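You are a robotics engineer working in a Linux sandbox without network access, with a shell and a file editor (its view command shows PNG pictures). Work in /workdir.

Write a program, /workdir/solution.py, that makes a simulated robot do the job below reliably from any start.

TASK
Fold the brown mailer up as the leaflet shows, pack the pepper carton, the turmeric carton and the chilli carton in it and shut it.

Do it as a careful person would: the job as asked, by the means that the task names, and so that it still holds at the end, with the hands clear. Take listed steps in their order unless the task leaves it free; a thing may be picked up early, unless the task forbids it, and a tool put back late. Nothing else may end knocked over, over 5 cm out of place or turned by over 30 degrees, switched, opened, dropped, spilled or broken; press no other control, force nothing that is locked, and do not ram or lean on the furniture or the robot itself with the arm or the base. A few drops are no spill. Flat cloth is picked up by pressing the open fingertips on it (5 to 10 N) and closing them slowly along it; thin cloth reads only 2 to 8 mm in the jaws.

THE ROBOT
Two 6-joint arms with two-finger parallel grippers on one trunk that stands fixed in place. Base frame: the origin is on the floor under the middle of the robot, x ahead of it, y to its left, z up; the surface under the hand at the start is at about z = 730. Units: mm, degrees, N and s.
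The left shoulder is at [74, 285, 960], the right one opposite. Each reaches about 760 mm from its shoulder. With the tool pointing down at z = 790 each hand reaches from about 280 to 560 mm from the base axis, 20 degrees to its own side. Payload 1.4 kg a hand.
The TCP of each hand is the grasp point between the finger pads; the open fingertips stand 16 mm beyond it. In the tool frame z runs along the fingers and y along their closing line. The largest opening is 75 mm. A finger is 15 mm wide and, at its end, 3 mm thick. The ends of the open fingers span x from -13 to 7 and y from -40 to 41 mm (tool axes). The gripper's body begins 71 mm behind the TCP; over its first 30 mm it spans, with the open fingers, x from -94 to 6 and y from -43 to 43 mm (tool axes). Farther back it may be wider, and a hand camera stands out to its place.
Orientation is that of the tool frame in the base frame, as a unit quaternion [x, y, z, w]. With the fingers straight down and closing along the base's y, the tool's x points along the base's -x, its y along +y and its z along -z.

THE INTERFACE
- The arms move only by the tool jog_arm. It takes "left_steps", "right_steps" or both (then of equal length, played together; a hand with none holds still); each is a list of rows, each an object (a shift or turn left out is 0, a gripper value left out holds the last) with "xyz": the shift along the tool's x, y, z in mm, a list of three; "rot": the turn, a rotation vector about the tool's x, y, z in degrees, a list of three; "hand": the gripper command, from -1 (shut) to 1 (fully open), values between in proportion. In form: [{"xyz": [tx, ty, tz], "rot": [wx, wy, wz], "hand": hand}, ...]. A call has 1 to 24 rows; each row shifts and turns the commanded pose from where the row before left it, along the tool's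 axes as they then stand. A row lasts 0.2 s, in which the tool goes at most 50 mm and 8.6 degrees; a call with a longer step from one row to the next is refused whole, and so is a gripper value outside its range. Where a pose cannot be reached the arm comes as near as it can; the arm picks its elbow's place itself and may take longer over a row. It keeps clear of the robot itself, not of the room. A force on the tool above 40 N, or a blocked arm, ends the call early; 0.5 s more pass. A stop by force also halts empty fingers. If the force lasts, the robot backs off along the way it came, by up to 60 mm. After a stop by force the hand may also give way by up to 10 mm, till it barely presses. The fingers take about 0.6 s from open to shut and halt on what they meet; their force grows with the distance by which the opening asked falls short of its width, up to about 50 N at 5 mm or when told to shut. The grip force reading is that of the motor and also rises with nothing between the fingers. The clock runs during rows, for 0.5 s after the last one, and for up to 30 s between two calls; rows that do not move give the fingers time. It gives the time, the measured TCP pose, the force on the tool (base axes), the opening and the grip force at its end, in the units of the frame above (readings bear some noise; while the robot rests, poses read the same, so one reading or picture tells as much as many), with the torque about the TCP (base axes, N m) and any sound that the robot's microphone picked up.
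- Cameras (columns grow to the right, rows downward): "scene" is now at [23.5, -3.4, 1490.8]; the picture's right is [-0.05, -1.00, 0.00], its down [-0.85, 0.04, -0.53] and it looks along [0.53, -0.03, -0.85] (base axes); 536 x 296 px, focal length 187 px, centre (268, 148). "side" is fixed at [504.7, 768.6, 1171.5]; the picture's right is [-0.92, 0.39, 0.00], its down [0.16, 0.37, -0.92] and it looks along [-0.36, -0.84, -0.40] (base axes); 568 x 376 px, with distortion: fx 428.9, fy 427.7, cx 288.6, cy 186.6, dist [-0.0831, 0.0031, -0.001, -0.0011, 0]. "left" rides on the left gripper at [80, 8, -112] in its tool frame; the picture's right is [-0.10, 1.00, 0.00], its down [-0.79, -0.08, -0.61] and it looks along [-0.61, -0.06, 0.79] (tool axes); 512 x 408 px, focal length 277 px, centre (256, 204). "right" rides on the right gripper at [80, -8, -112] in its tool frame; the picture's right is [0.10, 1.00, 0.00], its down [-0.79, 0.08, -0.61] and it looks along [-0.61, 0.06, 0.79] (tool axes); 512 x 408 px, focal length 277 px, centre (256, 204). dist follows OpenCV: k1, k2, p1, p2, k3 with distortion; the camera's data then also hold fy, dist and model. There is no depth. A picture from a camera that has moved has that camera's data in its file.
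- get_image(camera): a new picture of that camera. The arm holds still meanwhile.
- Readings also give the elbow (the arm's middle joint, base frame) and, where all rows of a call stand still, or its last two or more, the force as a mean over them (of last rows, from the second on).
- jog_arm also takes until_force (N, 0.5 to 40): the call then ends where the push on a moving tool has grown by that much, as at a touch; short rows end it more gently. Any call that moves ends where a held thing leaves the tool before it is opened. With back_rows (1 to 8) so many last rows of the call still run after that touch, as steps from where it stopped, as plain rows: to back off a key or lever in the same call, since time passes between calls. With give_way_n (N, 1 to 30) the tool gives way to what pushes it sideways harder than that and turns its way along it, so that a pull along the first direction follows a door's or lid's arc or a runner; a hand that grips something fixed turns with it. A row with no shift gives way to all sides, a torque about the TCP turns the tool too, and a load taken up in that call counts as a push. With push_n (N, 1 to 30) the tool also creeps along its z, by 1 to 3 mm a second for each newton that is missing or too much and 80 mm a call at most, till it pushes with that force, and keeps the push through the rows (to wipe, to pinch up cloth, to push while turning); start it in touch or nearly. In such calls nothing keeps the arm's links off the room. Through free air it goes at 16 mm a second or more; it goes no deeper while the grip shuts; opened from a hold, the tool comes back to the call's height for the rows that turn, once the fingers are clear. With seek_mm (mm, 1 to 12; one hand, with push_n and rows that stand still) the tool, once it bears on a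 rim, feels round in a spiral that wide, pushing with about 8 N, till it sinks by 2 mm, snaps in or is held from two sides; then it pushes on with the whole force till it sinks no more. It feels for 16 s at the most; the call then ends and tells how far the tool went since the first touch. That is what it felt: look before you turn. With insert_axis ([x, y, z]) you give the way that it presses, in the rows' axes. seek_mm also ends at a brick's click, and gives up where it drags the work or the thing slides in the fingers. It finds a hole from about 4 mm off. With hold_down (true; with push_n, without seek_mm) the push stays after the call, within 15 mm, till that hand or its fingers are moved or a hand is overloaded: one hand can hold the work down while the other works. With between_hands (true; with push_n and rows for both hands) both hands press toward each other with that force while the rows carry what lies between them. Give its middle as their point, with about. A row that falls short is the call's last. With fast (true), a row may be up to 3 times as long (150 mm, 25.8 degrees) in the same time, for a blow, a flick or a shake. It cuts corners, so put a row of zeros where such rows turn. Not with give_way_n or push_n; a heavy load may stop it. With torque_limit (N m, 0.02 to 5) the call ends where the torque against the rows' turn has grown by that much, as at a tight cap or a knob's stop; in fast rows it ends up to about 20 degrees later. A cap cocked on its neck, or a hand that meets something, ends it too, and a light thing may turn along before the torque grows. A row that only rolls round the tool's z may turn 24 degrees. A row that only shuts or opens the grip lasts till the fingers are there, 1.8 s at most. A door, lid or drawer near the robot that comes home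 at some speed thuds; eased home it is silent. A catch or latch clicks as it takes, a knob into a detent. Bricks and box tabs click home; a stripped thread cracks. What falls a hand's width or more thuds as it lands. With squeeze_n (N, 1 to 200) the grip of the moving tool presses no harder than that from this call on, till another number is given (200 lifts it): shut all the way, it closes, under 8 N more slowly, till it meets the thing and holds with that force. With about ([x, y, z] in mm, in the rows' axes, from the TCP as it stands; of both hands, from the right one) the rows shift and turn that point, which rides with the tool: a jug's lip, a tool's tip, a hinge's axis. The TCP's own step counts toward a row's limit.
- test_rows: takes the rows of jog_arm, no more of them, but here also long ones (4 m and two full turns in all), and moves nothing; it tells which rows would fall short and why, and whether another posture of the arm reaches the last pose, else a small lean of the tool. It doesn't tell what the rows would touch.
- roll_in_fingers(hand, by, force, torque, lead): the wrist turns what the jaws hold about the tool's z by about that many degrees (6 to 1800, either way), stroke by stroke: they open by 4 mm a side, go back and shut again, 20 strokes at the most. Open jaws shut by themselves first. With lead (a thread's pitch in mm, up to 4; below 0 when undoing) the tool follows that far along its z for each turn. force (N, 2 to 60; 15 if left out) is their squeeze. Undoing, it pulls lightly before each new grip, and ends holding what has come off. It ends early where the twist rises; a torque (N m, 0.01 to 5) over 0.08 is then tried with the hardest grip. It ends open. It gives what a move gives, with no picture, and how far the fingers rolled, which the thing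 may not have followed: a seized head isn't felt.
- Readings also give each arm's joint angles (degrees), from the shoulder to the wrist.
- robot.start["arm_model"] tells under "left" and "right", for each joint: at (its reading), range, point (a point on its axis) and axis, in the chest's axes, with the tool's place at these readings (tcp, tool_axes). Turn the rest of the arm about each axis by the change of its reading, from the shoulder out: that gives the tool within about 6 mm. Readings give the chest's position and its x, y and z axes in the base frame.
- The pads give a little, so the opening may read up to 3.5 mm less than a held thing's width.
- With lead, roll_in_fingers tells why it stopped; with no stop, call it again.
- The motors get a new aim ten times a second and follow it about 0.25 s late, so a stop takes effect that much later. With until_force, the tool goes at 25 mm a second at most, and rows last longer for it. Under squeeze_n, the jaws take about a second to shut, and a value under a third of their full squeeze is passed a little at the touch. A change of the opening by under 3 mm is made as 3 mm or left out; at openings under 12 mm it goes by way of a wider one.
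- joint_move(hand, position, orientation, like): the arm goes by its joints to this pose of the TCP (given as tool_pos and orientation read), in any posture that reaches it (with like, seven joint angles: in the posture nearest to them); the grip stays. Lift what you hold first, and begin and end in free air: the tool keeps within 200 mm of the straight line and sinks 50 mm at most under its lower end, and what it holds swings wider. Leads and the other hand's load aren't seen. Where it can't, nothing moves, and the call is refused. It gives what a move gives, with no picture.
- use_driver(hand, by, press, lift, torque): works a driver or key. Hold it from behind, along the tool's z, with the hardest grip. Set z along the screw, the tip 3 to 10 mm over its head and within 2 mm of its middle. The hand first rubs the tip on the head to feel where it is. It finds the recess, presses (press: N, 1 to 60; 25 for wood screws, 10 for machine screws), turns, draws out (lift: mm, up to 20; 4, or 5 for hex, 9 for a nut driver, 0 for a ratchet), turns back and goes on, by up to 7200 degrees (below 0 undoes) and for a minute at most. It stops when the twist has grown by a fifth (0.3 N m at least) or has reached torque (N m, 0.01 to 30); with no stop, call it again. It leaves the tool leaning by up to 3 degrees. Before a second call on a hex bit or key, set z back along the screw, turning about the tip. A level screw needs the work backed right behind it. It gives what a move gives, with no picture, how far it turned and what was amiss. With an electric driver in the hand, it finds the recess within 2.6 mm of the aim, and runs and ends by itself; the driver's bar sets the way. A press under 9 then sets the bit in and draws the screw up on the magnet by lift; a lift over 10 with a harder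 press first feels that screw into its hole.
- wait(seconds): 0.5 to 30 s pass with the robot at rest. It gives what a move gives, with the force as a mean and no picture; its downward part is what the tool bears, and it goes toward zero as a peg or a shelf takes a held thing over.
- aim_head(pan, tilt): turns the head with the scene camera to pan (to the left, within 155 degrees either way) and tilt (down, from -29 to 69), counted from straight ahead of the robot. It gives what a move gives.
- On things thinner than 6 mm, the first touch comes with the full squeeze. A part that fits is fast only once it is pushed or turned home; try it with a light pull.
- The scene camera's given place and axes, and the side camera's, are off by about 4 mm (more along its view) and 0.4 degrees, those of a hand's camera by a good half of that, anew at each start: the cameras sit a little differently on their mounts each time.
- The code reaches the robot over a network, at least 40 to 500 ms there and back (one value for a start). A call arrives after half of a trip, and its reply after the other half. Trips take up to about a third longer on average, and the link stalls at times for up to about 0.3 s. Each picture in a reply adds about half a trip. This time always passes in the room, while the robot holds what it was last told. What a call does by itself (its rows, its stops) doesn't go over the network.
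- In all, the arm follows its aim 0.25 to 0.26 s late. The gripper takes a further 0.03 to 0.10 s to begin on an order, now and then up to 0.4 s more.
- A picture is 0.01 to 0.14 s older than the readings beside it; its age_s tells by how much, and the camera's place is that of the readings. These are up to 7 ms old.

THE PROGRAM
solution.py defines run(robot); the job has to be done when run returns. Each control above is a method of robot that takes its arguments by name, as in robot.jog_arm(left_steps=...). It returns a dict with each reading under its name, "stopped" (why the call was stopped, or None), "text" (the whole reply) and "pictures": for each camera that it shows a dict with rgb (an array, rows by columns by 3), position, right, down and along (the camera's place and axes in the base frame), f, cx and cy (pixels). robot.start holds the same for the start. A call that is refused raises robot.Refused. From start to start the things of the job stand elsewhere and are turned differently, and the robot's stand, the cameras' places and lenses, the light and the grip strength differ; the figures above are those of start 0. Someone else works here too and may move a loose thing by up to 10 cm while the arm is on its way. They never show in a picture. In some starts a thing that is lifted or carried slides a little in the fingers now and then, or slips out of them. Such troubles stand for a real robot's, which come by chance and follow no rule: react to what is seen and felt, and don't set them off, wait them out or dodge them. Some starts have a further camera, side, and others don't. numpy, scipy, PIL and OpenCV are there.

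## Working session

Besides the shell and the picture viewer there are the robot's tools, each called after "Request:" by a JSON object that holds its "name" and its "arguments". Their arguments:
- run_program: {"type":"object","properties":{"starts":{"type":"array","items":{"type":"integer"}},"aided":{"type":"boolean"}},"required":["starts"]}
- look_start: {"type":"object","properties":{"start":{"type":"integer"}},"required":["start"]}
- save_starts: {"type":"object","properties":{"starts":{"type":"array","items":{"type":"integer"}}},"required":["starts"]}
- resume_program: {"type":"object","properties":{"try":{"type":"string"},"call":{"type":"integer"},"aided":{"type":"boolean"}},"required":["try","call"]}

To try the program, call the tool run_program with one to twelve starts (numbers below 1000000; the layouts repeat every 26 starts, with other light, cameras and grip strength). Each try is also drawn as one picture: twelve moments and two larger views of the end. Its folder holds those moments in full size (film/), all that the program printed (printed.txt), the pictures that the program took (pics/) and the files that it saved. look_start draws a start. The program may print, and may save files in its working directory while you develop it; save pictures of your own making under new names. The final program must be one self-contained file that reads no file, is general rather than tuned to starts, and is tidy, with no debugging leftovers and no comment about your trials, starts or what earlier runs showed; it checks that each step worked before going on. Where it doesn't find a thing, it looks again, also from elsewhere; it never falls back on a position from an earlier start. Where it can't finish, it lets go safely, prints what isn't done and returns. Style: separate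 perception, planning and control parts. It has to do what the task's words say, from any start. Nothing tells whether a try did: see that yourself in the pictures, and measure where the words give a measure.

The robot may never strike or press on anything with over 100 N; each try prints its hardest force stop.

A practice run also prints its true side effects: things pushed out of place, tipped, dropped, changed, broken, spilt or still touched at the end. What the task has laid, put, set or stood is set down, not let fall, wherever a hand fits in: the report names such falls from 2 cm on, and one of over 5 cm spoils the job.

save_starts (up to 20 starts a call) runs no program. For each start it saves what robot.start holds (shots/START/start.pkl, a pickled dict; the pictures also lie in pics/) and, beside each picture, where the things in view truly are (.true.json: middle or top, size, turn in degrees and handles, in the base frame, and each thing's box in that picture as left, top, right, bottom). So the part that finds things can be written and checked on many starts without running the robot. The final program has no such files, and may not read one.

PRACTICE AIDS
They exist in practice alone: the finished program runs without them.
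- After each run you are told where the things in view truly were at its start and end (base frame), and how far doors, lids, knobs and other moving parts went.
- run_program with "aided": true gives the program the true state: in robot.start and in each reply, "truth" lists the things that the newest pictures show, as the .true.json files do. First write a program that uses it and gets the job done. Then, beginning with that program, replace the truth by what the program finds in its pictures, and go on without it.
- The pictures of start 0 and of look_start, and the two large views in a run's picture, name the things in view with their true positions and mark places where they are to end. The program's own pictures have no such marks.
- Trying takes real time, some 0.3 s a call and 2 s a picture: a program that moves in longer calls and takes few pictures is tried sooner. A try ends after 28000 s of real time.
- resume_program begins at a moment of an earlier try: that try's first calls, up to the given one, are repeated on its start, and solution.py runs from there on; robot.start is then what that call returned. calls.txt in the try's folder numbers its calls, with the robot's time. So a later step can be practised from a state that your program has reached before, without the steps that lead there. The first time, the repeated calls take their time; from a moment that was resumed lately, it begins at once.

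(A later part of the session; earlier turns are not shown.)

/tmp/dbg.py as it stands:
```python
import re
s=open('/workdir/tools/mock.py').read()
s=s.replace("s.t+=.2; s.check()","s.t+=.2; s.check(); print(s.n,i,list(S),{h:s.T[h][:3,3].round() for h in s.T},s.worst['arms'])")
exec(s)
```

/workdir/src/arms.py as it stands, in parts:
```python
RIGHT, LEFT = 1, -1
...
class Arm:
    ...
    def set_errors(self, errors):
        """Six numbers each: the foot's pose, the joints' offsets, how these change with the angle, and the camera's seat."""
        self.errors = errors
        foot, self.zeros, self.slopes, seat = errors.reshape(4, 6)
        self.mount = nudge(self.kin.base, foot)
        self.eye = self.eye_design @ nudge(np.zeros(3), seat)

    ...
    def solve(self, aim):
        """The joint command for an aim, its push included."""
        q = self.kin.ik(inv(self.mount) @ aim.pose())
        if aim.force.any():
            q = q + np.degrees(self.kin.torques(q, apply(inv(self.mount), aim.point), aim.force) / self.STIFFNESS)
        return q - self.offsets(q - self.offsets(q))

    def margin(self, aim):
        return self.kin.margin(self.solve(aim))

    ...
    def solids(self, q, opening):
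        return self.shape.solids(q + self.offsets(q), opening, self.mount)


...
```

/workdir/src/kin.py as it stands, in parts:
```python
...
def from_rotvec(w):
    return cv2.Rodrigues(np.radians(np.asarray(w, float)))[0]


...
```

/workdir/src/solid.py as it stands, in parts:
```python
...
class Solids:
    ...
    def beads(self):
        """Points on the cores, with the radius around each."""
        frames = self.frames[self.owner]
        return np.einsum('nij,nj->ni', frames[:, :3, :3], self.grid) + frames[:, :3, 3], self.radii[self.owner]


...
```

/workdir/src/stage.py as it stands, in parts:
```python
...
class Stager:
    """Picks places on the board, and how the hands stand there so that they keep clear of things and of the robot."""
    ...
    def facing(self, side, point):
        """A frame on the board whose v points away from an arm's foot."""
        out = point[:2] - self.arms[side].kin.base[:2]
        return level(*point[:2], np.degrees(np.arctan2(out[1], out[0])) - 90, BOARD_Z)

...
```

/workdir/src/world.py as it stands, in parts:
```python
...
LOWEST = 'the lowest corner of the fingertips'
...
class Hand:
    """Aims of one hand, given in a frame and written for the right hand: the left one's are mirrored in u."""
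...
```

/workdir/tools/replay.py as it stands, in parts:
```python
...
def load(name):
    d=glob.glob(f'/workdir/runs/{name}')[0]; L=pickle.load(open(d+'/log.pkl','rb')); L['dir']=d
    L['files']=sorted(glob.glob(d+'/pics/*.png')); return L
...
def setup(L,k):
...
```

```bash
cd /workdir && cat > /tmp/p2.py <<'E'
import pickle,sys,glob,re,numpy as np
for run,a in (('044_start1',186),('039_start1',182),('038_start1',15),('038_start14',239),('044_start20',225),('044_start20',235),('044_start20',200)):
    L=pickle.load(open('/workdir/runs/'+run+'/log.pkl','rb')); print(run)
    c=L['log'][a-1]; h='left' if 'left_steps' in c['args'] else 'right'
    p=np.array(c['reply'][h+'_tool_pos'])
    ts=[t for t in c['reply']['truth'] if t['name'].endswith('carton')]
    name=min(ts,key=lambda t:np.linalg.norm(t['centre']-p))['name']
    for k in range(a-1,a+4):
        c=L['log'][k]; r=c['reply']
        print('  ',k+1,c['call'],r.get('time'),r.get(h+'_tool_pos'),r.get(h+'_contact_force'),[(t['centre'],t['yaw'],t['tilt']) for t in r.get('truth') or [] if t['name']==name],len(c['args'].get(h+'_steps',[])))
E
python3 /tmp/p2.py
```

```text
044_start1
   186 jog_arm 413.8 [254.8, 243.3, 767.4] [-0.5, 0.1, 1.7] [([316.0, 212.0, 748.0], -134.0, 0)] 6
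   187 jog_arm 416.6 [369.9, 239.6, 766.1] [-0.5, -0.3, 0.2] [([355.0, 201.0, 748.0], -151.0, 0)] 10
   188 jog_arm 418.5 [370.2, 240.0, 826.4] [-1.4, -1.0, -1.8] [([355.0, 201.0, 748.0], -151.0, 0)] 5
   189 get_image None None None [([355.0, 201.0, 748.0], -151.0, 0)] 0
   190 jog_arm 420.4 [370.8, 239.9, 827.1] [0.0, 0.1, -0.5] [([355.0, 201.0, 748.0], -151.0, 0)] 0
039_start1
   182 jog_arm 407.6 [250.5, 244.9, 771.1] [-0.1, -1.2, 11.0] [([256.0, 248.0, 748.0], -132.0, 0)] 6
   183 jog_arm 410.4 [353.4, 240.7, 771.4] [-4.8, -0.1, 5.2] [([338.0, 246.0, 748.0], -129.0, 0)] 10
   184 jog_arm 412.2 [368.2, 239.3, 825.6] [-0.8, -0.7, -1.4] [([339.0, 246.0, 748.0], -129.0, 0)] 5
   185 get_image None None None [([339.0, 246.0, 748.0], -129.0, 0)] 0
   186 jog_arm 414.2 [368.8, 239.1, 826.1] [-0.1, -0.3, -1.8] [([339.0, 246.0, 748.0], -129.0, 0)] 0
038_start1
   15 jog_arm 30.8 [554.7, -181.1, 775.0] [4.6, 0.4, 4.9] [([552.0, -187.0, 748.0], -11.0, 0)] 6
   16 jog_arm 32.8 [580.0, -270.1, 773.2] [-7.9, -1.1, 1.0] [([566.0, -229.0, 748.0], -10.0, 0)] 6
   17 jog_arm 34.5 [572.0, -266.4, 828.8] [8.1, 0.2, 0.3] [([566.0, -229.0, 748.0], -10.0, 0)] 4
   18 get_image None None None [([566.0, -229.0, 748.0], -10.0, 0)] 0
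   19 jog_arm 36.7 [559.3, -224.7, 830.6] [6.4, 0.9, -0.4] [([566.0, -229.0, 748.0], -10.0, 0)] 2
038_start14
   239 jog_arm 454.3 [701.0, -232.5, 770.5] [-4.1, -1.5, 5.4] [([706.0, -233.0, 748.0], 90.0, 0)] 6
   240 jog_arm 457.3 [512.9, -203.3, 769.2] [-4.8, -1.3, 1.2] [([673.0, -227.0, 748.0], 91.0, 0)] 12
   241 jog_arm 458.8 [518.6, -203.4, 827.2] [7.8, 2.5, -0.2] [([673.0, -227.0, 748.0], 91.0, 0)] 4
   242 get_image None None None [([673.0, -227.0, 748.0], 91.0, 0)] 0
   243 jog_arm 460.9 [593.9, -231.4, 886.4] [5.7, 0.6, 0.9] [([673.0, -227.0, 748.0], 91.0, 0)] 4
044_start20
   225 jog_arm 521.1 [727.0, -120.9, 771.0] [-6.9, -1.7, 13.3] [([738.0, -125.0, 748.0], -68.0, 0)] 6
   226 jog_arm 525.6 [507.3, -150.9, 762.1] [2.4, 1.4, 0.4] [([709.0, -131.0, 748.0], -74.0, 0)] 18
   227 jog_arm 527.5 [514.5, -170.2, 823.5] [-0.7, -0.4, -2.1] [([709.0, -131.0, 748.0], -74.0, 0)] 5
   228 get_image None None None [([709.0, -131.0, 748.0], -74.0, 0)] 0
   229 jog_arm 531.7 [592.1, -161.7, 855.0] [1.8, 0.1, 0.3] [([709.0, -131.0, 748.0], -74.0, 0)] 11
044_start20
   235 jog_arm 541.4 [701.7, -126.6, 771.2] [-4.1, -1.1, 9.1] [([709.0, -131.0, 748.0], -74.0, 0)] 6
   236 jog_arm 545.5 [510.6, -150.4, 763.7] [-5.4, -1.2, 0.7] [([668.0, -135.0, 748.0], -73.0, 0)] 16
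   237 jog_arm 547.5 [509.7, -148.7, 826.7] [7.0, 1.9, -1.1] [([668.0, -135.0, 748.0], -73.0, 0)] 5
   238 get_image None None None [([668.0, -135.0, 748.0], -73.0, 0)] 0
   239 jog_arm 549.5 [509.6, -148.7, 826.7] [5.5, 2.4, 0.8] [([668.0, -135.0, 748.0], -73.0, 0)] 0
044_start20
   200 jog_arm 466.1 [702.5, -216.3, 771.8] [-0.2, 0.2, 14.2] [([708.0, -219.0, 748.0], -176.0, 0)] 6
   201 jog_arm 470.4 [533.2, -141.6, 771.7] [5.1, -0.6, 11.6] [([541.0, -156.0, 748.0], -163.0, 0)] 17
   202 jog_arm 472.4 [508.0, -138.3, 825.8] [6.7, 3.0, -0.5] [([531.0, -155.0, 748.0], -163.0, 0)] 5
   203 get_image None None None [([531.0, -155.0, 748.0], -163.0, 0)] 0
   204 jog_arm 474.4 [507.5, -138.7, 825.8] [5.9, 1.2, 0.0] [([531.0, -155.0, 748.0], -163.0, 0)] 0
```

```bash
cd /workdir && cat > /tmp/p3.py <<'E'
import pickle,sys,glob,re,numpy as np
from scipy.spatial.transform import Rotation as R
np.set_printoptions(suppress=True,precision=1)
for run,a in (('044_start5',234),('044_start20',235),('044_start20',200),('038_start14',239)):
    L=pickle.load(open('/workdir/runs/'+run+'/log.pkl','rb')); print(run)
    r=L['log'][a-2]['reply']; M=R.from_quat(r['right_orientation']).as_matrix(); p=np.array(r['right_tool_pos'])
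    tip=lambda p,M:p+M@[7,0,16]
    for k in (a-1,a):
        for row in L['log'][k]['args']['right_steps']:
            p=p+M@row['xyz']; M=M@R.from_rotvec(row['rot'],degrees=True).as_matrix()
            if run=='044_start5' and a==234: print('     ',tip(p,M),round(np.degrees(np.arccos(-M[2,2]))))
        r=L['log'][k]['reply']; Mr=R.from_quat(r['right_orientation']).as_matrix()
        print(k+1,'cmd tip',tip(p,M),'read',tip(np.array(r['right_tool_pos']),Mr),'cam z',(np.array(r['right_tool_pos'])+Mr@[80,-8,-112])[2],r['right_contact_force'],r['right_moment'])
    print(L['looks'][-1]['state']['arms'][1][3].round(1))
E
python3 /tmp/p3.py; ls runs/044_start5/film
```

```text
044_start5
      [ 734.5 -227.3  782.9] 52
      [ 739.8 -226.7  779.2] 52
      [ 745.1 -226.   775.4] 52
      [ 750.4 -225.4  771.7] 52
      [ 737.8 -226.9  751.6] 49
      [ 724.4 -228.5  732.4] 45
234 cmd tip [ 724.4 -228.5  732.4] read [ 750.8 -225.6  762.1] cam z 780.8192058187143 [3.9, 0.1, 7.8] [0.03, -0.05, -0.04]
      [ 712.  -223.7  734. ] 43
      [ 699.7 -219.   735.6] 41
      [ 687.5 -214.1  737.2] 39
      [ 675.4 -209.3  738.6] 36
      [ 663.4 -204.5  740. ] 34
      [ 651.4 -199.6  741.4] 32
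      [ 639.6 -194.7  742.6] 29
      [ 627.7 -189.7  743.8] 27
      [ 616.  -184.8  744.8] 25
      [ 604.2 -179.7  745.8] 23
      [ 592.5 -174.7  746.6] 20
      [ 580.9 -169.6  747.4] 18
      [ 569.2 -164.5  748. ] 16
      [ 557.5 -159.4  748.5] 14
      [ 545.8 -154.3  748.9] 11
      [ 534.1 -149.1  749.2] 9
      [ 522.4 -143.9  749.3] 7
      [ 510.6 -138.7  749.4] 5
      [ 498.8 -133.4  749.3] 2
      [ 498.8 -133.4  749.3] 2
235 cmd tip [ 498.8 -133.4  749.3] read [ 499.  -135.4  748.4] cam z 873.6456434644474 [-4.7, -2.6, 0.7] [0.01, -0.04, 0.02]
[ 0.  -1.1 -0.1  9.8  5.4 -1.3 -0.1  1.1  0.2  1.9 -0.6 -1.3 -0.   0.1
  0.1  0.  -0.2 -0.1  0.2 -0.1 -0.1 -0.4 -1.5 -0.8]
044_start20
235 cmd tip [ 682.3 -132.7  728.7] read [ 709.8 -125.   755.8] cam z 778.3657249604483 [-4.1, -1.1, 9.1] [0.07, -0.09, -0.03]
236 cmd tip [ 502.  -151.3  748.9] read [ 504.4 -153.2  747.6] cam z 874.9637483277643 [-5.4, -1.2, 0.7] [0.03, -0.01, 0.01]
[-0.1 -0.5 -0.2  2.5  1.5 -1.2 -0.6  0.   0.7  0.2 -0.8  2.6  0.1  0.1
 -0.1 -0.2 -0.3 -0.1  0.2 -0.1  0.1 -1.  -2.9  0.1]
044_start20
200 cmd tip [ 687.9 -218.4  733.7] read [ 707.5 -216.2  755.1] cam z 806.3958415346955 [-0.2, 0.2, 14.2] [-0.01, 0.05, 0.0]
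201 cmd tip [ 504.  -140.7  746.8] read [ 528.6 -144.8  755.1] cam z 875.9465674753849 [5.1, -0.6, 11.6] [-0.03, -0.06, 0.01]
[-0.1 -0.5 -0.2  2.5  1.5 -1.2 -0.6  0.   0.7  0.2 -0.8  2.6  0.1  0.1
 -0.1 -0.2 -0.3 -0.1  0.2 -0.1  0.1 -1.  -2.9  0.1]
038_start14
239 cmd tip [ 693.8 -234.3  736.8] read [ 708.6 -232.6  754.8] cam z 783.1598593619101 [-4.1, -1.5, 5.4] [0.01, -0.03, -0.02]
240 cmd tip [ 503.1 -205.9  752.7] read [ 505.8 -205.7  753.4] cam z 883.8457454194754 [-4.8, -1.3, 1.2] [-0.02, -0.03, 0.01]
[-0.2 -1.  -0.4 -7.7 -8.  -2.6 -1.3  0.7 -0.1 -0.2 -2.7  1.7  0.   0.3
  0.4  0.  -0.2 -0.1  0.3 -0.1 -0.1  1.9  0.4 -3.7]
00_0s.png
01_26s.png
02_56s.png
03_80s.png
04_110s.png
05_142s.png
06_208s.png
07_266s.png
08_332s.png
09_412s.png
10_537s.png
11_608s.png
```

```bash
cd /workdir && cat tools/dbg.py | head -30; cat > /tmp/p4.py <<'E'
import sys; sys.path.insert(0,'/workdir/tools')
from replay import *
L=load('044_start5'); tr,w,pics,look=setup(L,len(L['looks'])-1); st=Stager(tr.arms,w); arm=tr.arms[RIGHT]; arm.set_errors(np.zeros(24))
print(arm.kin.limits, arm.kin.base)
for z in (4,14):
  for cam in (-90,0,180):
    for lean in (30,40,50,55,60,65,70,75):
        best=None
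        for r in range(560,800,4):
            p=arm.kin.base[:2]+[r,0]
            aim=Hand(st.facing(RIGHT,p),RIGHT,(0,-lean),cam,LOWEST)(0,0,z)
            q=arm.solve(aim); m=arm.kin.margin(q)
            if m>5:
                so=arm.solids(q,0); b,s=so.beads(); best=(r,round(q[2]),round((b[:,2]-s-740)[so.owner>=6].min()))
        print(z,cam,lean,best)
E
python3 /tmp/p4.py
```

```text
from lib import *
class R:
    def __init__(s,n): s.start=pickle.load(open(f'/workdir/shots/{n}/start.pkl','rb'))
BOARDS={1:(449,53),2:(520,-18),4:(520,-18),11:(484,-14),15:(414,18),19:(449,-18)}
def job_at(n):
    job=Job(R(n)); T={}
    for f in glob.glob(f'/workdir/shots/{n}/pics/*.true.json'):
        for t in json.load(open(f))['things']: T[t['name']]=t
    w=job.world; b=T.get('sample parcel work board'); w.board=tpose(b,740) if b else level(*BOARDS[n],-45,740)
    w.mailer=tpose(T['brown mailer'],741)
    for c in ('pepper','turmeric','chilli'): w.cartons[c]=tpose(T[c+' carton'],748.5)
    return job
NAMES=[f'f{i}' for i in range(6) for s in 'ab']+['body','motor','cam','rod','j5','l4','j4','fore']
def report(job,side,aim,other=None):
    arm=job.arms[side]; q=arm.solve(aim); so=arm.solids(q,aim.opening); p,r=so.beads()
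    d=(TRUNK.distances(p)-r).min(0); h=job.world.headroom(p)-r; h[so.owner<6]=99
    s=f'{arm.name} {aim.point} q{q.round()} m{arm.kin.margin(q):.0f} plat {d.min():.0f}{NAMES[so.owner[d.argmin()]]} floor {h.min():.0f}{NAMES[so.owner[h.argmin()]]}'
    if other is not None:
        o=job.arms[-side]; D=o.solids(o.solve(other),other.opening).distances(p)-r; i,j=np.unravel_index(D.argmin(),D.shape); s+=f' arms {D.min():.0f} {NAMES[so.owner[j]]}-{NAMES[i]}'
    print(s)
[[-148.  173.]
 [ -88.  118.]
 [   2.  175.]
 [ -88.   88.]
 [   2.  178.]
 [-118.  118.]] [  59.9 -300.1  919.1]
4 -90 30 (612, 33, 39)
4 -90 40 (656, 31, 35)
4 -90 50 (696, 28, 14)
4 -90 55 (712, 29, 1)
4 -90 60 (724, 33, -11)
4 -90 65 (736, 33, -24)
4 -90 70 (748, 30, -36)
4 -90 75 (756, 29, -48)
4 0 30 (656, 28, 32)
4 0 40 (692, 29, 26)
4 0 50 (720, 32, 20)
4 0 55 (732, 32, 16)
4 0 60 (744, 28, 12)
4 0 65 (748, 32, 4)
4 0 70 (752, 32, -4)
4 0 75 (756, 28, -13)
4 180 30 (656, 28, 32)
4 180 40 (692, 29, 26)
4 180 50 (720, 32, 20)
4 180 55 (732, 32, 16)
4 180 60 (744, 28, 12)
4 180 65 (748, 32, 4)
4 180 70 (752, 32, -5)
4 180 75 (756, 28, -13)
14 -90 30 (612, 32, 49)
14 -90 40 (656, 30, 45)
14 -90 50 (696, 28, 24)
14 -90 55 (712, 29, 11)
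14 -90 60 (728, 27, -1)
14 -90 65 (740, 29, -14)
14 -90 70 (748, 32, -26)
14 -90 75 (756, 32, -38)
14 0 30 (656, 28, 42)
14 0 40 (692, 30, 36)
14 0 50 (724, 27, 30)
14 0 55 (736, 27, 26)
14 0 60 (744, 30, 22)
14 0 65 (752, 29, 14)
14 0 70 (756, 30, 6)
14 0 75 (756, 32, -3)
14 180 30 (656, 28, 42)
14 180 40 (692, 30, 36)
14 180 50 (724, 27, 30)
14 180 55 (736, 28, 26)
14 180 60 (744, 31, 22)
14 180 65 (752, 29, 14)
14 180 70 (756, 30, 5)
14 180 75 (756, 32, -3)
```

```bash
cd /workdir; ls; wc -l src/*; cat tools/mk.sh; ls runs 2>/dev/null | tail -5
```

```text
old
pics
runs
shots
solution.py
src
start0
tools
v
   214 src/arms.py
    58 src/blank.py
    99 src/cartons.py
   523 src/job.py
   149 src/kin.py
     9 src/main.py
   123 src/pic.py
    89 src/route.py
    71 src/solid.py
   155 src/stage.py
   174 src/strokes.py
   363 src/track.py
    92 src/world.py
   181 src/x_dev.py
  2300 total
#!/bin/bash
# mk.sh: final program.  mk.sh dev [STOP] [run:call ...]: with the practice wrapper
cd /workdir
parts="src/kin.py src/blank.py src/solid.py src/arms.py src/world.py src/pic.py src/track.py src/cartons.py src/route.py src/stage.py src/strokes.py src/job.py"
if [ "$1" = dev ]; then
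python3 - "${@:2}" > /tmp/x_head.py <<'Q'
import sys,glob,pickle,zlib
stop=sys.argv[1] if len(sys.argv)>1 and sys.argv[1]!='-' else ''
S=[]
for a in sys.argv[2:]:
    r,c=a.split(':'); S.append(pickle.load(open(glob.glob(f'/workdir/runs/{r}/cp_{int(c):03d}.pkl')[0],'rb')))
print(f'\nEXPERIMENT=None\nSTOP={stop!r}\nRESUME={zlib.compress(pickle.dumps(S)).hex() if S else ""!r}')
Q
cat $parts /tmp/x_head.py src/x_dev.py $EXP > solution.py
else cat $parts src/main.py > solution.py; fi
python3 -c "import ast;ast.parse(open('/workdir/solution.py').read())"; date
044_start5
044_start7
044_start8
045_start15
046_start1
```

```bash
cd /workdir; cat src/job.py
```

```text
class Worker:
    """The moves and looks that all steps are made of."""
    FLAT_VIEWS = [((62, 40, 0), (8, -12), -60, 310), ((95, 40, 0), (5, -14), 0, 270), ((62, 40, 0), (20, 10), -90, 240),
                  ((62, 40, 0), (45, -5), -90, 260), ((62, 40, 0), (12, -33), -96, 250), ((62, 40, 0), (35, 0), -140, 260),
                  ((62, 40, 0), (32, 0), 0, 250)]
    BOX_VIEWS = [((40, 15, 45), (14, -20), -55, 300), ((30, 15, 45), (42, -8), -20, 290), ((35, 15, 45), (16, -36), -96, 290),
                 ((45, 15, 45), (45, -8), -90, 290)]
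    HIGH_VIEW = ((60, 10, 0), (10, -14), -55, 420)

    def __init__(self, robot):
        self.robot, self.world, self.driver = robot, World(), Driver(robot)
        self.arms, self.move = self.driver.arms, self.driver.move
        self.eyes, self.strokes = Eyes(robot, self.arms, self.world), Strokes(self.world)
        self.router, self.stager = Router(self.arms, self.world), Stager(self.arms, self.world)
        self.holder = self.carried = None

    def reach(self, goals):
        goals = {side: self.arms[side].nearest(goal) for side, goal in goals.items()}
        try:
            moves = self.router.plan(goals)
        except NoWay:
            if len(goals) < 2:
                raise
            self.reach({RIGHT: self.stager.at_rest(RIGHT)})
            moves = self.router.plan(goals)
        for paths in moves:
            self.driver.play(paths)
            for side in paths:
                self.arms[side].aim = goals[side]

    def stroke(self, side, keys, speed=60.0, rest=0):
        if min(self.stager.gap({side: key.aim, -side: self.arms[-side].aim}) for key in keys) < 3:
            raise NoWay('the other hand is in the way')
        self.eyes.tracker.loosen(**{crease: 9.0 for key in keys for crease in key.angles})
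        self.move({side: [key.aim for key in keys]}, speed, rest)
        for key in keys:
            self.world.angles.update(key.angles)

    def press(self, side, aim, others=None):
        """One hand presses the card down, while the other may go to its place."""
        self.reach({side: aim.backed(20), **(others or {})})
        self.move({side: [aim.backed(3), aim]}, 45)

    def shift(self, side, shifts, through=()):
        """Moves a hand by the first of these shifts that it reaches."""
        arm = self.arms[side]
        aims = [(through[-1] if through else arm.aim).moved(shift) for shift in shifts]
        self.move({side: [*through, next((aim for aim in aims if arm.margin(aim) > 1), aims[-1])]}, 110)

    def withdraw(self, side, way, through=()):
        """Draws a hand back along its fingers, or more upwards where it has to."""
        along = (through[-1] if through else self.arms[side].aim).R[:, 2]
        self.shift(side, [part * way * unit(lift * Z - along) for part in (1, 0.6, 0.3) for lift in (0, 1, 9)], through)

    def let_go(self, side, opening=30.0):
        arm = self.arms[side]
        if self.holder == side:
            self.holder = None
            self.eyes.tracker.loosen(front=6)
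        self.withdraw(side, 50, [arm.aim.backed(0), arm.aim.backed(0).opened(max(opening, arm.aim.opening))])

    def go_to_view(self, view, sides, frame=None):
        """Brings these hands to a viewpoint, and tells which of them got there."""
        frame = level(*self.world.mailer[:2, 3], -90, BOARD_Z) if frame is None else frame
        frame[0, 3] = max(frame[0, 3], 300)
        goals = {side: self.stager.viewpoint(side, frame, *view) for side in sides}
        for some in [sides] + [[side] for side in sides if len(sides) > 1]:
            if self.stager.gap({side: goals[side] if side in some else arm.aim for side, arm in self.arms.items()}) > 20:
                with suppress(NoWay):
                    self.reach({side: goals[side] for side in some})
                    return some
        return []

    def free_hands(self):
        return [side for side in self.arms if side != self.holder]

    def views(self):
        return self.BOX_VIEWS if self.world.angles['back'] > 30 else self.FLAT_VIEWS[:4]

    def look(self, shift=6.0, turn=3.0, views=None):
        """Looks at the mailer with the free hands, from more viewpoints where the first ones do not bear the model out."""
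        tracker, pictures = self.eyes.tracker, []
        tracker.loosen(shift, turn, **dict.fromkeys(CREASES, 1.5))
        for view in views or self.views():
            pictures = (pictures + [self.eyes.picture(side) for side in self.go_to_view(view, self.free_hands())])[-2:]
            if len(pictures) > 1:
                if tracker.update(pictures):
                    return pictures
                tracker.loosen(6, 3)
                if tracker.update(pictures, far=True):
                    return pictures
        raise Trouble('the mailer is not where it was')

    def calibrate(self, views):
        """Looks at the resting mailer from several postures, to learn where the hands truly are."""
        pictures = []
        for view in views:
            taken = [self.eyes.picture(side) for side in self.go_to_view(view, self.free_hands())]
            pictures += [picture for picture in taken if self.eyes.tracker.update([picture])]
        if len({picture.arm.side for picture in pictures}) < 2:
            raise Trouble('the hands do not see the mailer')
        return pictures

    def survey(self):
        """Finds the mailer from the head, with the hands out of the way."""
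        self.reach({side: self.stager.aside(side) for side in self.arms})
        for pan, tilt in ((0, 58), (-20, 50), (20, 66)):
            self.robot.aim_head(pan=pan, tilt=tilt)
            scene = self.eyes.picture()
            if (self.eyes.find_blank if self.world.angles['back'] < 30 else self.eyes.find_mailer)(scene):
                return scene
        raise Trouble('the mailer is not found')

    def recover(self):
        """Frees the hands and finds the mailer again, from high above it or from the head."""
        for ask_head in (False, True, True):
            try:
                self.clear_hands()
                if ask_head:
                    self.survey()
                self.look(12, 6, [self.HIGH_VIEW])
                return self.look(3, 2)
            except Trouble as trouble:
                print(f'While looking again: {trouble}.')
        raise Failure('finding the mailer again')

    def clear_hands(self):
        """Sets down what is carried, lets go and lifts both hands over all that may stand on the board."""
        if self.carried:
            (side, aim), self.carried = self.carried, None
            if self.arms[side].width > 34:
                self.reach({side: aim.moved(72 * Z)})
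                self.move({side: aim}, 60)
        for side in sorted(self.arms, key=lambda side: side == self.holder):
            arm = self.arms[side]
            if self.stager.room(side, arm.aim, self.world.obstacles()) < 25 or arm.where(TIP)[2] < BOARD_Z + 70:
                with suppress(Trouble):
                    self.let_go(side, 45 if side == self.holder or arm.width > 0.6 else 0)
        self.holder = None
        for side, arm in self.arms.items():
            if (rise := BOARD_Z + 200 - arm.where(TIP)[2]) > 10:
                with suppress(Trouble):
                    self.shift(side, [part * rise * (Z - side * out * Y) for part in (1, 0.7, 0.4) for out in (0.3, 0)])

    def give_up(self):
        try:
            self.clear_hands()
        except (Trouble, self.robot.Refused) as trouble:
            print(f'The hands are not clear: {trouble}.')

    def ensure(self, what, done, action, tries=3):
        """Acts until the pictures show that a step is done."""
        for _ in range(tries):
            if done():
                return
            try:
                action()
            except Trouble as trouble:
                print(f'While {what}: {trouble}.')
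                self.recover()
        if not done():
            raise Failure(what)


class Job(Worker):
    """The steps of the leaflet, in their order."""
    LEANING_SLOPE, LID_SLOPE, TUCK_SLOPE = 73.0, 94.0, 118.0

    def work(self):
        angles = self.world.angles
        self.get_ready()
        self.ensure('folding the front wall up', lambda: angles['front'] > 55, self.fold_front)
        self.ensure('lifting the lid', lambda: angles['back'] > 35, self.lift_lid)
        self.ensure('folding the back wall up', lambda: angles['back'] > 74, self.fold_back)
        for side in (LEFT, RIGHT):
            self.ensure('folding the ears in', lambda: not self.open_ears(side), lambda: self.fold_ears(side))
        for side in (RIGHT, LEFT):
            self.ensure('rolling the side walls in', lambda: self.world.locked(side), lambda: self.roll_side(side), 4)
        for name in CartonFinder.COLOURS:
            self.ensure(f'packing the {name} carton', lambda: self.world.in_box(name), lambda: self.pack(name), 5)
        self.ensure('shutting the lid', self.is_shut, self.shut_lid)

    def get_ready(self):
        self.ensure('looking for the blank', lambda: self.eyes.tracker.knows_arms(), self.first_look)

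    def first_look(self):
        pictures = [self.survey()]
        pictures += [picture for side in self.arms if self.eyes.tracker.update([picture := self.eyes.picture(side)])]
        self.eyes.find_cartons(pictures + self.calibrate(self.FLAT_VIEWS[:2]))

    def lay_blank(self, goal):
        def placed():
            D = inv(goal) @ self.world.mailer
            return abs(D[0, 3] - D[1, 3]) < 7 and np.hypot(*D[:2, 3]) < 15 and abs(heading(D)) < 4

        self.ensure('clearing the board', lambda: not self.stager.in_the_way(goal), lambda: self.clear_way(goal), 8)
        self.ensure('laying the blank straight', placed, lambda: self.drag(goal), 8)

    def clear_way(self, goal):
        name = self.stager.in_the_way(goal)[0]
        side = self.stager.nearer_hand(name)
        self.pull_carton(side, name, self.stager.free_spot(side, name, self.stager.taken_ground(goal)))

    def drag(self, goal):
        end, ways = self.stager.drag(goal)
        self.reach({side: way[0].moved(21 * Z) for side, way in ways.items()})
        pressing = {side: [replace(aim, force=-11 * Z) for aim in way] for side, way in ways.items()}
        self.move({side: [way[0].moved(2 * Z)] + pressing[side] for side, way in ways.items()}, 45, rest=1)
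        for _ in range(4):
            lags = {side: (way[-1].point - self.arms[side].where()) * [1, 1, 0] for side, way in ways.items()}
            if max(map(np.linalg.norm, lags.values())) < 3:
                break
            self.move({side: replace(arm.aim, point=arm.aim.point + 0.9 * lags[side]) for side, arm in self.arms.items()}, 45, rest=1)
        self.move({side: [pressing[side][-1], way[-1].moved(25 * Z)] for side, way in ways.items()}, 100)
        self.world.mailer = end
        self.look(8, 4)

    def fold_front(self):
        self.lay_blank(self.stager.work_place(at_edge=True))
        if not self.eyes.tracker.knows_arms(closely=True):
            self.calibrate(self.FLAT_VIEWS[1:])
        under, over, away = self.strokes.front_wall()
        self.press(LEFT, self.strokes.press(LEFT, -10, 24, (30, 15), -44), {RIGHT: under[0].aim})
        self.stroke(RIGHT, under[1:], 40)
        self.stroke(RIGHT, over, rest=1)
        self.stroke(RIGHT, away, 100)
        self.withdraw(LEFT, 40)
        self.look()

    def pinch_wall(self, side, u, lean):
        """Takes the front wall between the fingers, follows its edge up and draws the mailer to its work place."""
        grip, front = self.strokes.wall_grip(side, u, lean), np.radians(self.world.angles['front'])
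        slack, drop = 52 * np.cos(front), 52 * (1 - np.sin(front))
        around = grip.moved(-slack / 2 * self.world.mailer[:3, 1] - drop * Z).opened(34 + abs(slack))
        self.reach({side: around.backed(48 + drop), -side: self.stager.at_rest(-side)})
        self.holder = side
        self.move({side: [around, grip]}, rest=2)
        if self.arms[side].width < 0.6:
            raise Trouble('the front wall is not between the fingers')
        place = self.stager.work_place()
        self.move({side: self.strokes.wall_grip(side, u, lean, place)}, 40)
        self.world.mailer, self.world.angles['front'] = place, 90.0

    def release_wall(self):
        """Lets the front wall go; it leans out until a side wall holds its ear."""
        if self.holder:
            self.let_go(self.holder, 40)
            self.world.angles['front'] = 86.0 if any(map(self.world.locked, self.arms)) else 68.0

    def hold_wall(self, side):
        """Pinches the front wall, sets the mailer on its work place and holds it down there."""
        if self.holds_wall(side):
            return
        self.release_wall()
        self.pinch_wall(side, 49 if self.world.locked(side) else 56, 36)
        self.move({side: replace(self.arms[side].aim, force=-8 * Z)}, 40)
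        self.look(8, 4)
        if not self.holds_wall(side):
            raise Trouble('the front wall has slid in the fingers')

    def holds_wall(self, side):
        u, v, _ = apply(inv(self.world.mailer), self.arms[side].where())
        return self.holder == side and self.arms[side].width > 0.6 and abs(v + 46) < 9 and 30 < side * u < 78

    def square_up(self):
        """Brings the mailer back to its work place if it has strayed."""
        off = inv(self.stager.work_place()) @ self.world.mailer
        if np.hypot(*off[:2, 3]) > 55 or abs(heading(off)) > 6:
            self.hold_wall(LEFT)
            self.release_wall()
            self.look()

    def lift_lid(self):
        """Tips the blank to get a finger under the lid, and gives the back wall its first fold."""
        self.pinch_wall(LEFT, 40, 15)
        self.look(8, 4)
        strokes, grip = self.strokes, self.arms[LEFT].aim
        beside = [strokes.under_lid(*point).aim for point in ((142, 150, 22), (138, 150, 7), (100, 150, 6))]
        self.reach({RIGHT: beside[0]})
        self.move({LEFT: [strokes.tipped(grip, LEFT, 10)] * 2, RIGHT: beside[1:]})
        self.move({LEFT: [grip, grip.opened(30), grip.opened(30).moved(44 * Z)]})
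        self.holder = None
        self.press(LEFT, strokes.press(LEFT, 66, -8, (40, -6), -140))
        self.world.angles.update(front=74, back=5, lid=1, wingR=10)
        self.eyes.tracker.loosen(5, 2, back=2, lid=2, wingR=2.9)
        self.eyes.tracker.update([self.eyes.picture(RIGHT)])
        self.stroke(RIGHT, strokes.lid_lift(), 80)
        self.withdraw(LEFT, 50)
        self.look(8, 4)

    def fold_back(self):
        self.square_up()
        rise, over, away = self.strokes.back_wall()
        self.press(LEFT, self.strokes.flap_press(LEFT), {RIGHT: rise[0].aim})
        self.stroke(RIGHT, rise[1:], 80)
        self.stroke(RIGHT, over, 40)
        self.driver.wait(14)
        self.stroke(RIGHT, away, 100)
        self.withdraw(LEFT, 50)
        self.world.angles.update(front=64, bearL=-15, bearR=-15)
        self.eyes.tracker.loosen(front=9, bearL=9, bearR=9)
        self.look(10, 5)

    def open_ears(self, side):
        return [wall for wall in ('back', 'front') if self.world.angles[wall[0] + 'ear' + SUFFIX[side]] < 72]

    def fold_ears(self, side):
        self.hold_wall(-side)
        for wall in self.open_ears(side):
            keys, away = self.strokes.ear(side, wall)
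            self.reach({side: keys[0].aim.backed(35)})
            self.stroke(side, keys, 70, rest=2)
            self.stroke(side, away, 100)
        self.eyes.tracker.loosen(**{'wing' + SUFFIX[side]: 6})
        self.look(3, 2)

    def stand_back(self, side):
        """Takes the lid, pushes the back wall upright with it and leans it back out of the way."""
        self.hold_wall(-side)
        self.take_lid(side)
        self.world.angles.update(back=90, lid=-5)
        upright, push = self.strokes.lid_grip(side, self.LEANING_SLOPE), 0 if self.world.locked(-side) else 6
        self.move({side: [upright, replace(upright, force=self.world.mailer[:3, :3] @ [0, -push, -3])]}, 40)
        self.driver.wait(3)
        self.move({side: [upright, upright.opened(40), upright.opened(40).backed(90)]}, 70)
        self.world.angles['wing' + SUFFIX[side]] = 6
        self.eyes.tracker.loosen(back=6 * bool(push), lid=9, wingR=6, wingL=6)
        self.look(3, 2)

    def roll_side(self, side):
        strokes, angles = self.strokes, self.world.angles
        self.ensure('standing the back wall up', lambda: self.world.free_to_roll(side), lambda: self.stand_back(side))
        self.hold_wall(-side)
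        held, (under, roll, shut) = self.arms[-side].aim, strokes.side_wall(side)
        if angles['outer' + SUFFIX[side]] > 25:
            over = strokes.over_wall(side)
            self.reach({side: over[0].aim})
            self.stroke(side, over[1:] + roll[-1:])
        else:
            self.reach({side: under[0]})
            tipping = [strokes.tipped(held, -side, 8)] * 2 + [held.backed(0), held]
            self.move({side: under[1:] + [roll[0].aim, roll[1].aim], -side: tipping}, 50)
            self.stroke(side, roll[2:], 70)
        self.stroke(side, shut, 40, rest=1)
        self.release_wall()
        self.shift(-side, [side * way * Y + 10 * Z for way in (110, 80, 55)])
        self.latch_wall(side)
        self.eyes.tracker.loosen(wingR=9, wingL=9, back=9)
        self.look(10, 5)
        if self.world.locked(side):
            folds = dict(outer=89.5, top=87, inner=93, fear=89.5, bear=89.5)
            self.eyes.tracker.settle(**{name + SUFFIX[side]: angle for name, angle in folds.items()})
            self.eyes.tracker.settle(**{wall: 89.5 for wall in ('front', 'back') if angles[wall] > 78})

    def latch_wall(self, side):
        """Shutting the tilted fingers lifts a side wall's tab over the base; tilting them on pushes it into its slot, with a click."""
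        clamp, self.holder = self.strokes.wall_clamp, side
        self.driver.sounds()
        for first in (10, 14, 8, 18):
            self.move({side: [clamp(side, first, 30), clamp(side, first)]}, rest=2)
            for tilt in range(first + 8, 27, 4) if self.arms[side].width < 6 + 0.65 * first else ():
                if 'click' not in self.driver.heard:
                    self.move({side: clamp(side, tilt, force=(2, 0, -8))}, rest=1)
            self.move({side: self.arms[side].aim.backed(0).opened(30)}, 80)
            if 'click' in self.driver.sounds():
                break
        self.move({side: clamp(side, 0, 27).moved(side * 8 * self.world.mailer[:3, 0])}, 80)
        self.let_go(side)

    def see_carton(self, side, name):
        """Looks for a carton with one hand from where it is, then from above its last place, then from the head."""
        if self.eyes.find_cartons([self.eyes.picture(side)], [name]).get(name, 99) < 3:
            return
        if name in self.world.cartons:
            place = self.world.cartons[name][:2, 3]
            for lean in (-15, -40, 15):
                if self.go_to_view(((0, 0, 10), (0, lean), -90, 290), [side], self.stager.facing(side, place)):
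                    if self.eyes.find_cartons([self.eyes.picture(side)], [name]).get(name, 99) < 6:
                        return
        self.world.cartons.pop(name, None)
        self.eyes.find_cartons([self.survey()] + [self.eyes.picture(side) for side in self.arms], [name])
        if name not in self.world.cartons:
            raise Trouble(f'the {name} carton is not found')

    def pull_carton(self, side, name, goal):
        """Draws a carton over the board with a fingertip on its top."""
        first, last = self.stager.carton_pull(side, name, goal)
        self.reach({side: first.opened(60).backed(55), -side: self.stager.at_rest(-side)})
        expected = self.world.cartons[name][:3, 3].copy()
        self.see_carton(side, name)
        if np.linalg.norm(self.world.cartons[name][:3, 3] - expected) > 30:
            return
        first, last = self.stager.carton_pull(side, name, goal)
        self.reach({side: first.backed(28)})
        self.move({side: [first.moved(3 * Z), replace(first, force=-11 * Z)]}, 40)
        self.move({side: replace(last, force=-11 * Z)}, 70, rest=1)
        self.move({side: [last.moved(15 * Z - 10 * unit(last.point - first.point)), last.opened(60).backed(55)]}, 120)
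        self.world.cartons[name][:2, 3] = goal
        self.see_carton(side, name)

    def take_carton(self, name):
        """Grips a carton across its width, after drawing it to where that can be done. Gives the hand and its lean."""
        if name not in self.world.cartons:
            self.see_carton(RIGHT, name)
        for _ in range(6):
            side = self.stager.nearer_hand(name)
            self.reach({-side: self.stager.at_rest(-side)})
            if not (grip := self.stager.carton_grip(side, name)):
                self.pull_carton(side, name, self.stager.free_spot(side, name))
                continue
            self.reach({side: grip[1].moved(45 * Z)})
            self.see_carton(side, name)
            if (grip := self.stager.carton_grip(side, name)) and np.linalg.norm(grip[1].point + 45 * Z - self.arms[side].aim.point) < 25:
                lean, aim = grip
                self.reach({side: aim.moved(25 * Z)})
                self.move({side: [aim, aim.opened(30)]}, rest=2)
                if abs(self.arms[side].width - 38.5) > 3:
                    raise Trouble(f'the {name} carton is not between the fingers')
                return side, lean
        raise Trouble(f'the {name} carton cannot be taken')

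    def pack(self, name):
        side, lean = self.take_carton(name)
        arm, tracker = self.arms[side], self.eyes.tracker
        del self.world.cartons[name]
        self.holder, self.carried = side, (side, arm.aim)
        self.move({side: arm.aim.moved(72 * Z)}, 100)
        self.reach({side: self.stager.carton_place(side, lean)[0]})
        tracker.loosen(3, 1.5)
        if not tracker.update([self.eyes.picture(side, self.stager.held_carton(arm.aim, lean))]):
            self.look()
        home = self.lower_carton(side, lean)
        self.move({side: home}, 40, rest=1)
        self.holder = self.carried = None
        aside = self.world.mailer[:3, 0] / 3
        self.move({side: [home.moved(max(width - 40, 0) * aside).opened(width) for width in (34, 34, 37, 37, 40, 40, 43)]}, rest=2)
        self.withdraw(side, 70)
        self.see_packed(name)

    def lower_carton(self, side, lean):
        """Lowers the carried carton to the mailer's floor, a little to one side if it lands on something."""
        for nudge in (0, 3.5, -3.5):
            over, down, home = self.stager.carton_place(side, lean, nudge)
            self.reach({side: over})
            self.move({side: [down.towards(over, 0.25), down]}, 50, rest=1)
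            if self.arms[side].where()[2] < down.point[2] + 4.5:
                return home
            self.move({side: over}, 80)
        raise Trouble('the carton does not go down')

    def see_packed(self, name):
        """Looks into the mailer, from more viewpoints if the first do not show a carton."""
        for first in range(len(self.BOX_VIEWS)):
            pictures = self.look(4, 2, self.BOX_VIEWS[first:] + self.BOX_VIEWS[:first])
            if name in self.eyes.find_cartons(pictures, doubt=10):
                return

    def close_row(self):
        """Pushes the cartons together from both side walls, to make room for the lid's wings."""
        ways = {side: self.strokes.row_push(side) for side in self.arms}
        self.reach({side: way[0] for side, way in ways.items()})
        self.move({side: way[1:4] for side, way in ways.items()}, 60, rest=1)
        self.move({side: way[4] for side, way in ways.items()}, 30, rest=1)
        self.move({side: way[5:] for side, way in ways.items()}, 100)

    def is_shut(self):
        return self.world.angles['back'] + self.world.angles['lid'] > 172

    def take_lid(self, side, others=None):
        strokes, angles = self.strokes, self.world.angles
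        slope = angles['back'] + angles['lid']
        grip = replace(strokes.lid_grip(side, slope, 60), R=strokes.lid_grip(side, max(slope, 72)).R)
        self.reach({side: grip.backed(90), **(others or {})})
        self.move({side: [grip, strokes.lid_grip(side, max(slope, 76), 12), strokes.lid_grip(side, max(slope, 78))]}, 70, rest=2)
        if self.arms[side].width < 0.6:
            raise Trouble('the lid is not between the fingers')

    def tilt_lid(self, slope):
        self.world.mailer = self.stager.work_place()
        self.stroke(self.holder, [Key(self.strokes.lid_grip(self.holder, slope), {'lid': slope - self.world.angles['back']})], 50)

    def release_lid(self, side, slope):
        self.move({side: self.strokes.lid_release(side, slope)}, 70)
        wing = 'wing' + SUFFIX[side]
        self.world.angles[wing] = min(self.world.angles[wing], 98)

    def fold_wing(self, side):
        self.look()
        slope = self.world.angles['back'] + self.world.angles['lid']
        keys = self.strokes.wing(side, slope)
        self.reach({side: keys[0].aim.backed(30)})
        self.stroke(side, keys[:4], 70)
        self.stroke(side, keys[4:], 50, rest=2)
        return slope

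    def shut_lid(self):
        strokes = self.strokes
        self.close_row()
        self.look(4, 2)
        self.take_lid(LEFT, {RIGHT: self.stager.at_rest(RIGHT)})
        self.holder = LEFT
        self.tilt_lid(self.LID_SLOPE)
        slope = self.fold_wing(RIGHT)
        self.release_lid(LEFT, slope)
        self.holder = RIGHT
        self.release_lid(LEFT, self.fold_wing(LEFT))
        self.tilt_lid(self.TUCK_SLOPE)
        self.look()
        slope = self.world.angles['back'] + self.world.angles['lid']
        self.reach({LEFT: strokes.tuck(LEFT, slope, -35, 44).aim})
        self.stroke(LEFT, [strokes.tuck(LEFT, slope, tuck, 44, push=push) for tuck, push in ((0, 0), (35, 2), (65, 3), (95, 4.5), (112, 5))])
        self.stroke(LEFT, [strokes.tuck(LEFT, slope, 113, 36)], rest=2)
        self.release_lid(RIGHT, slope)
        self.holder = None
        self.reach({RIGHT: self.stager.at_rest(RIGHT)})
        self.stroke(LEFT, [strokes.tuck(LEFT, slope, 113, 36, lean, inward=2) for slope, lean in ((132, 12), (144, 22), (157, 30))], 40)
        self.stroke(LEFT, [strokes.lid_top(LEFT, *key) for key in ((159, 36, 10, 2), (165, 50, 0, 2), (180, 50, -5, 6))], 40, rest=2)
        self.withdraw(LEFT, 115)
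        self.world.angles['lid'] = 90
        self.eyes.tracker.loosen(lid=9)
        self.look(8, 4)
```

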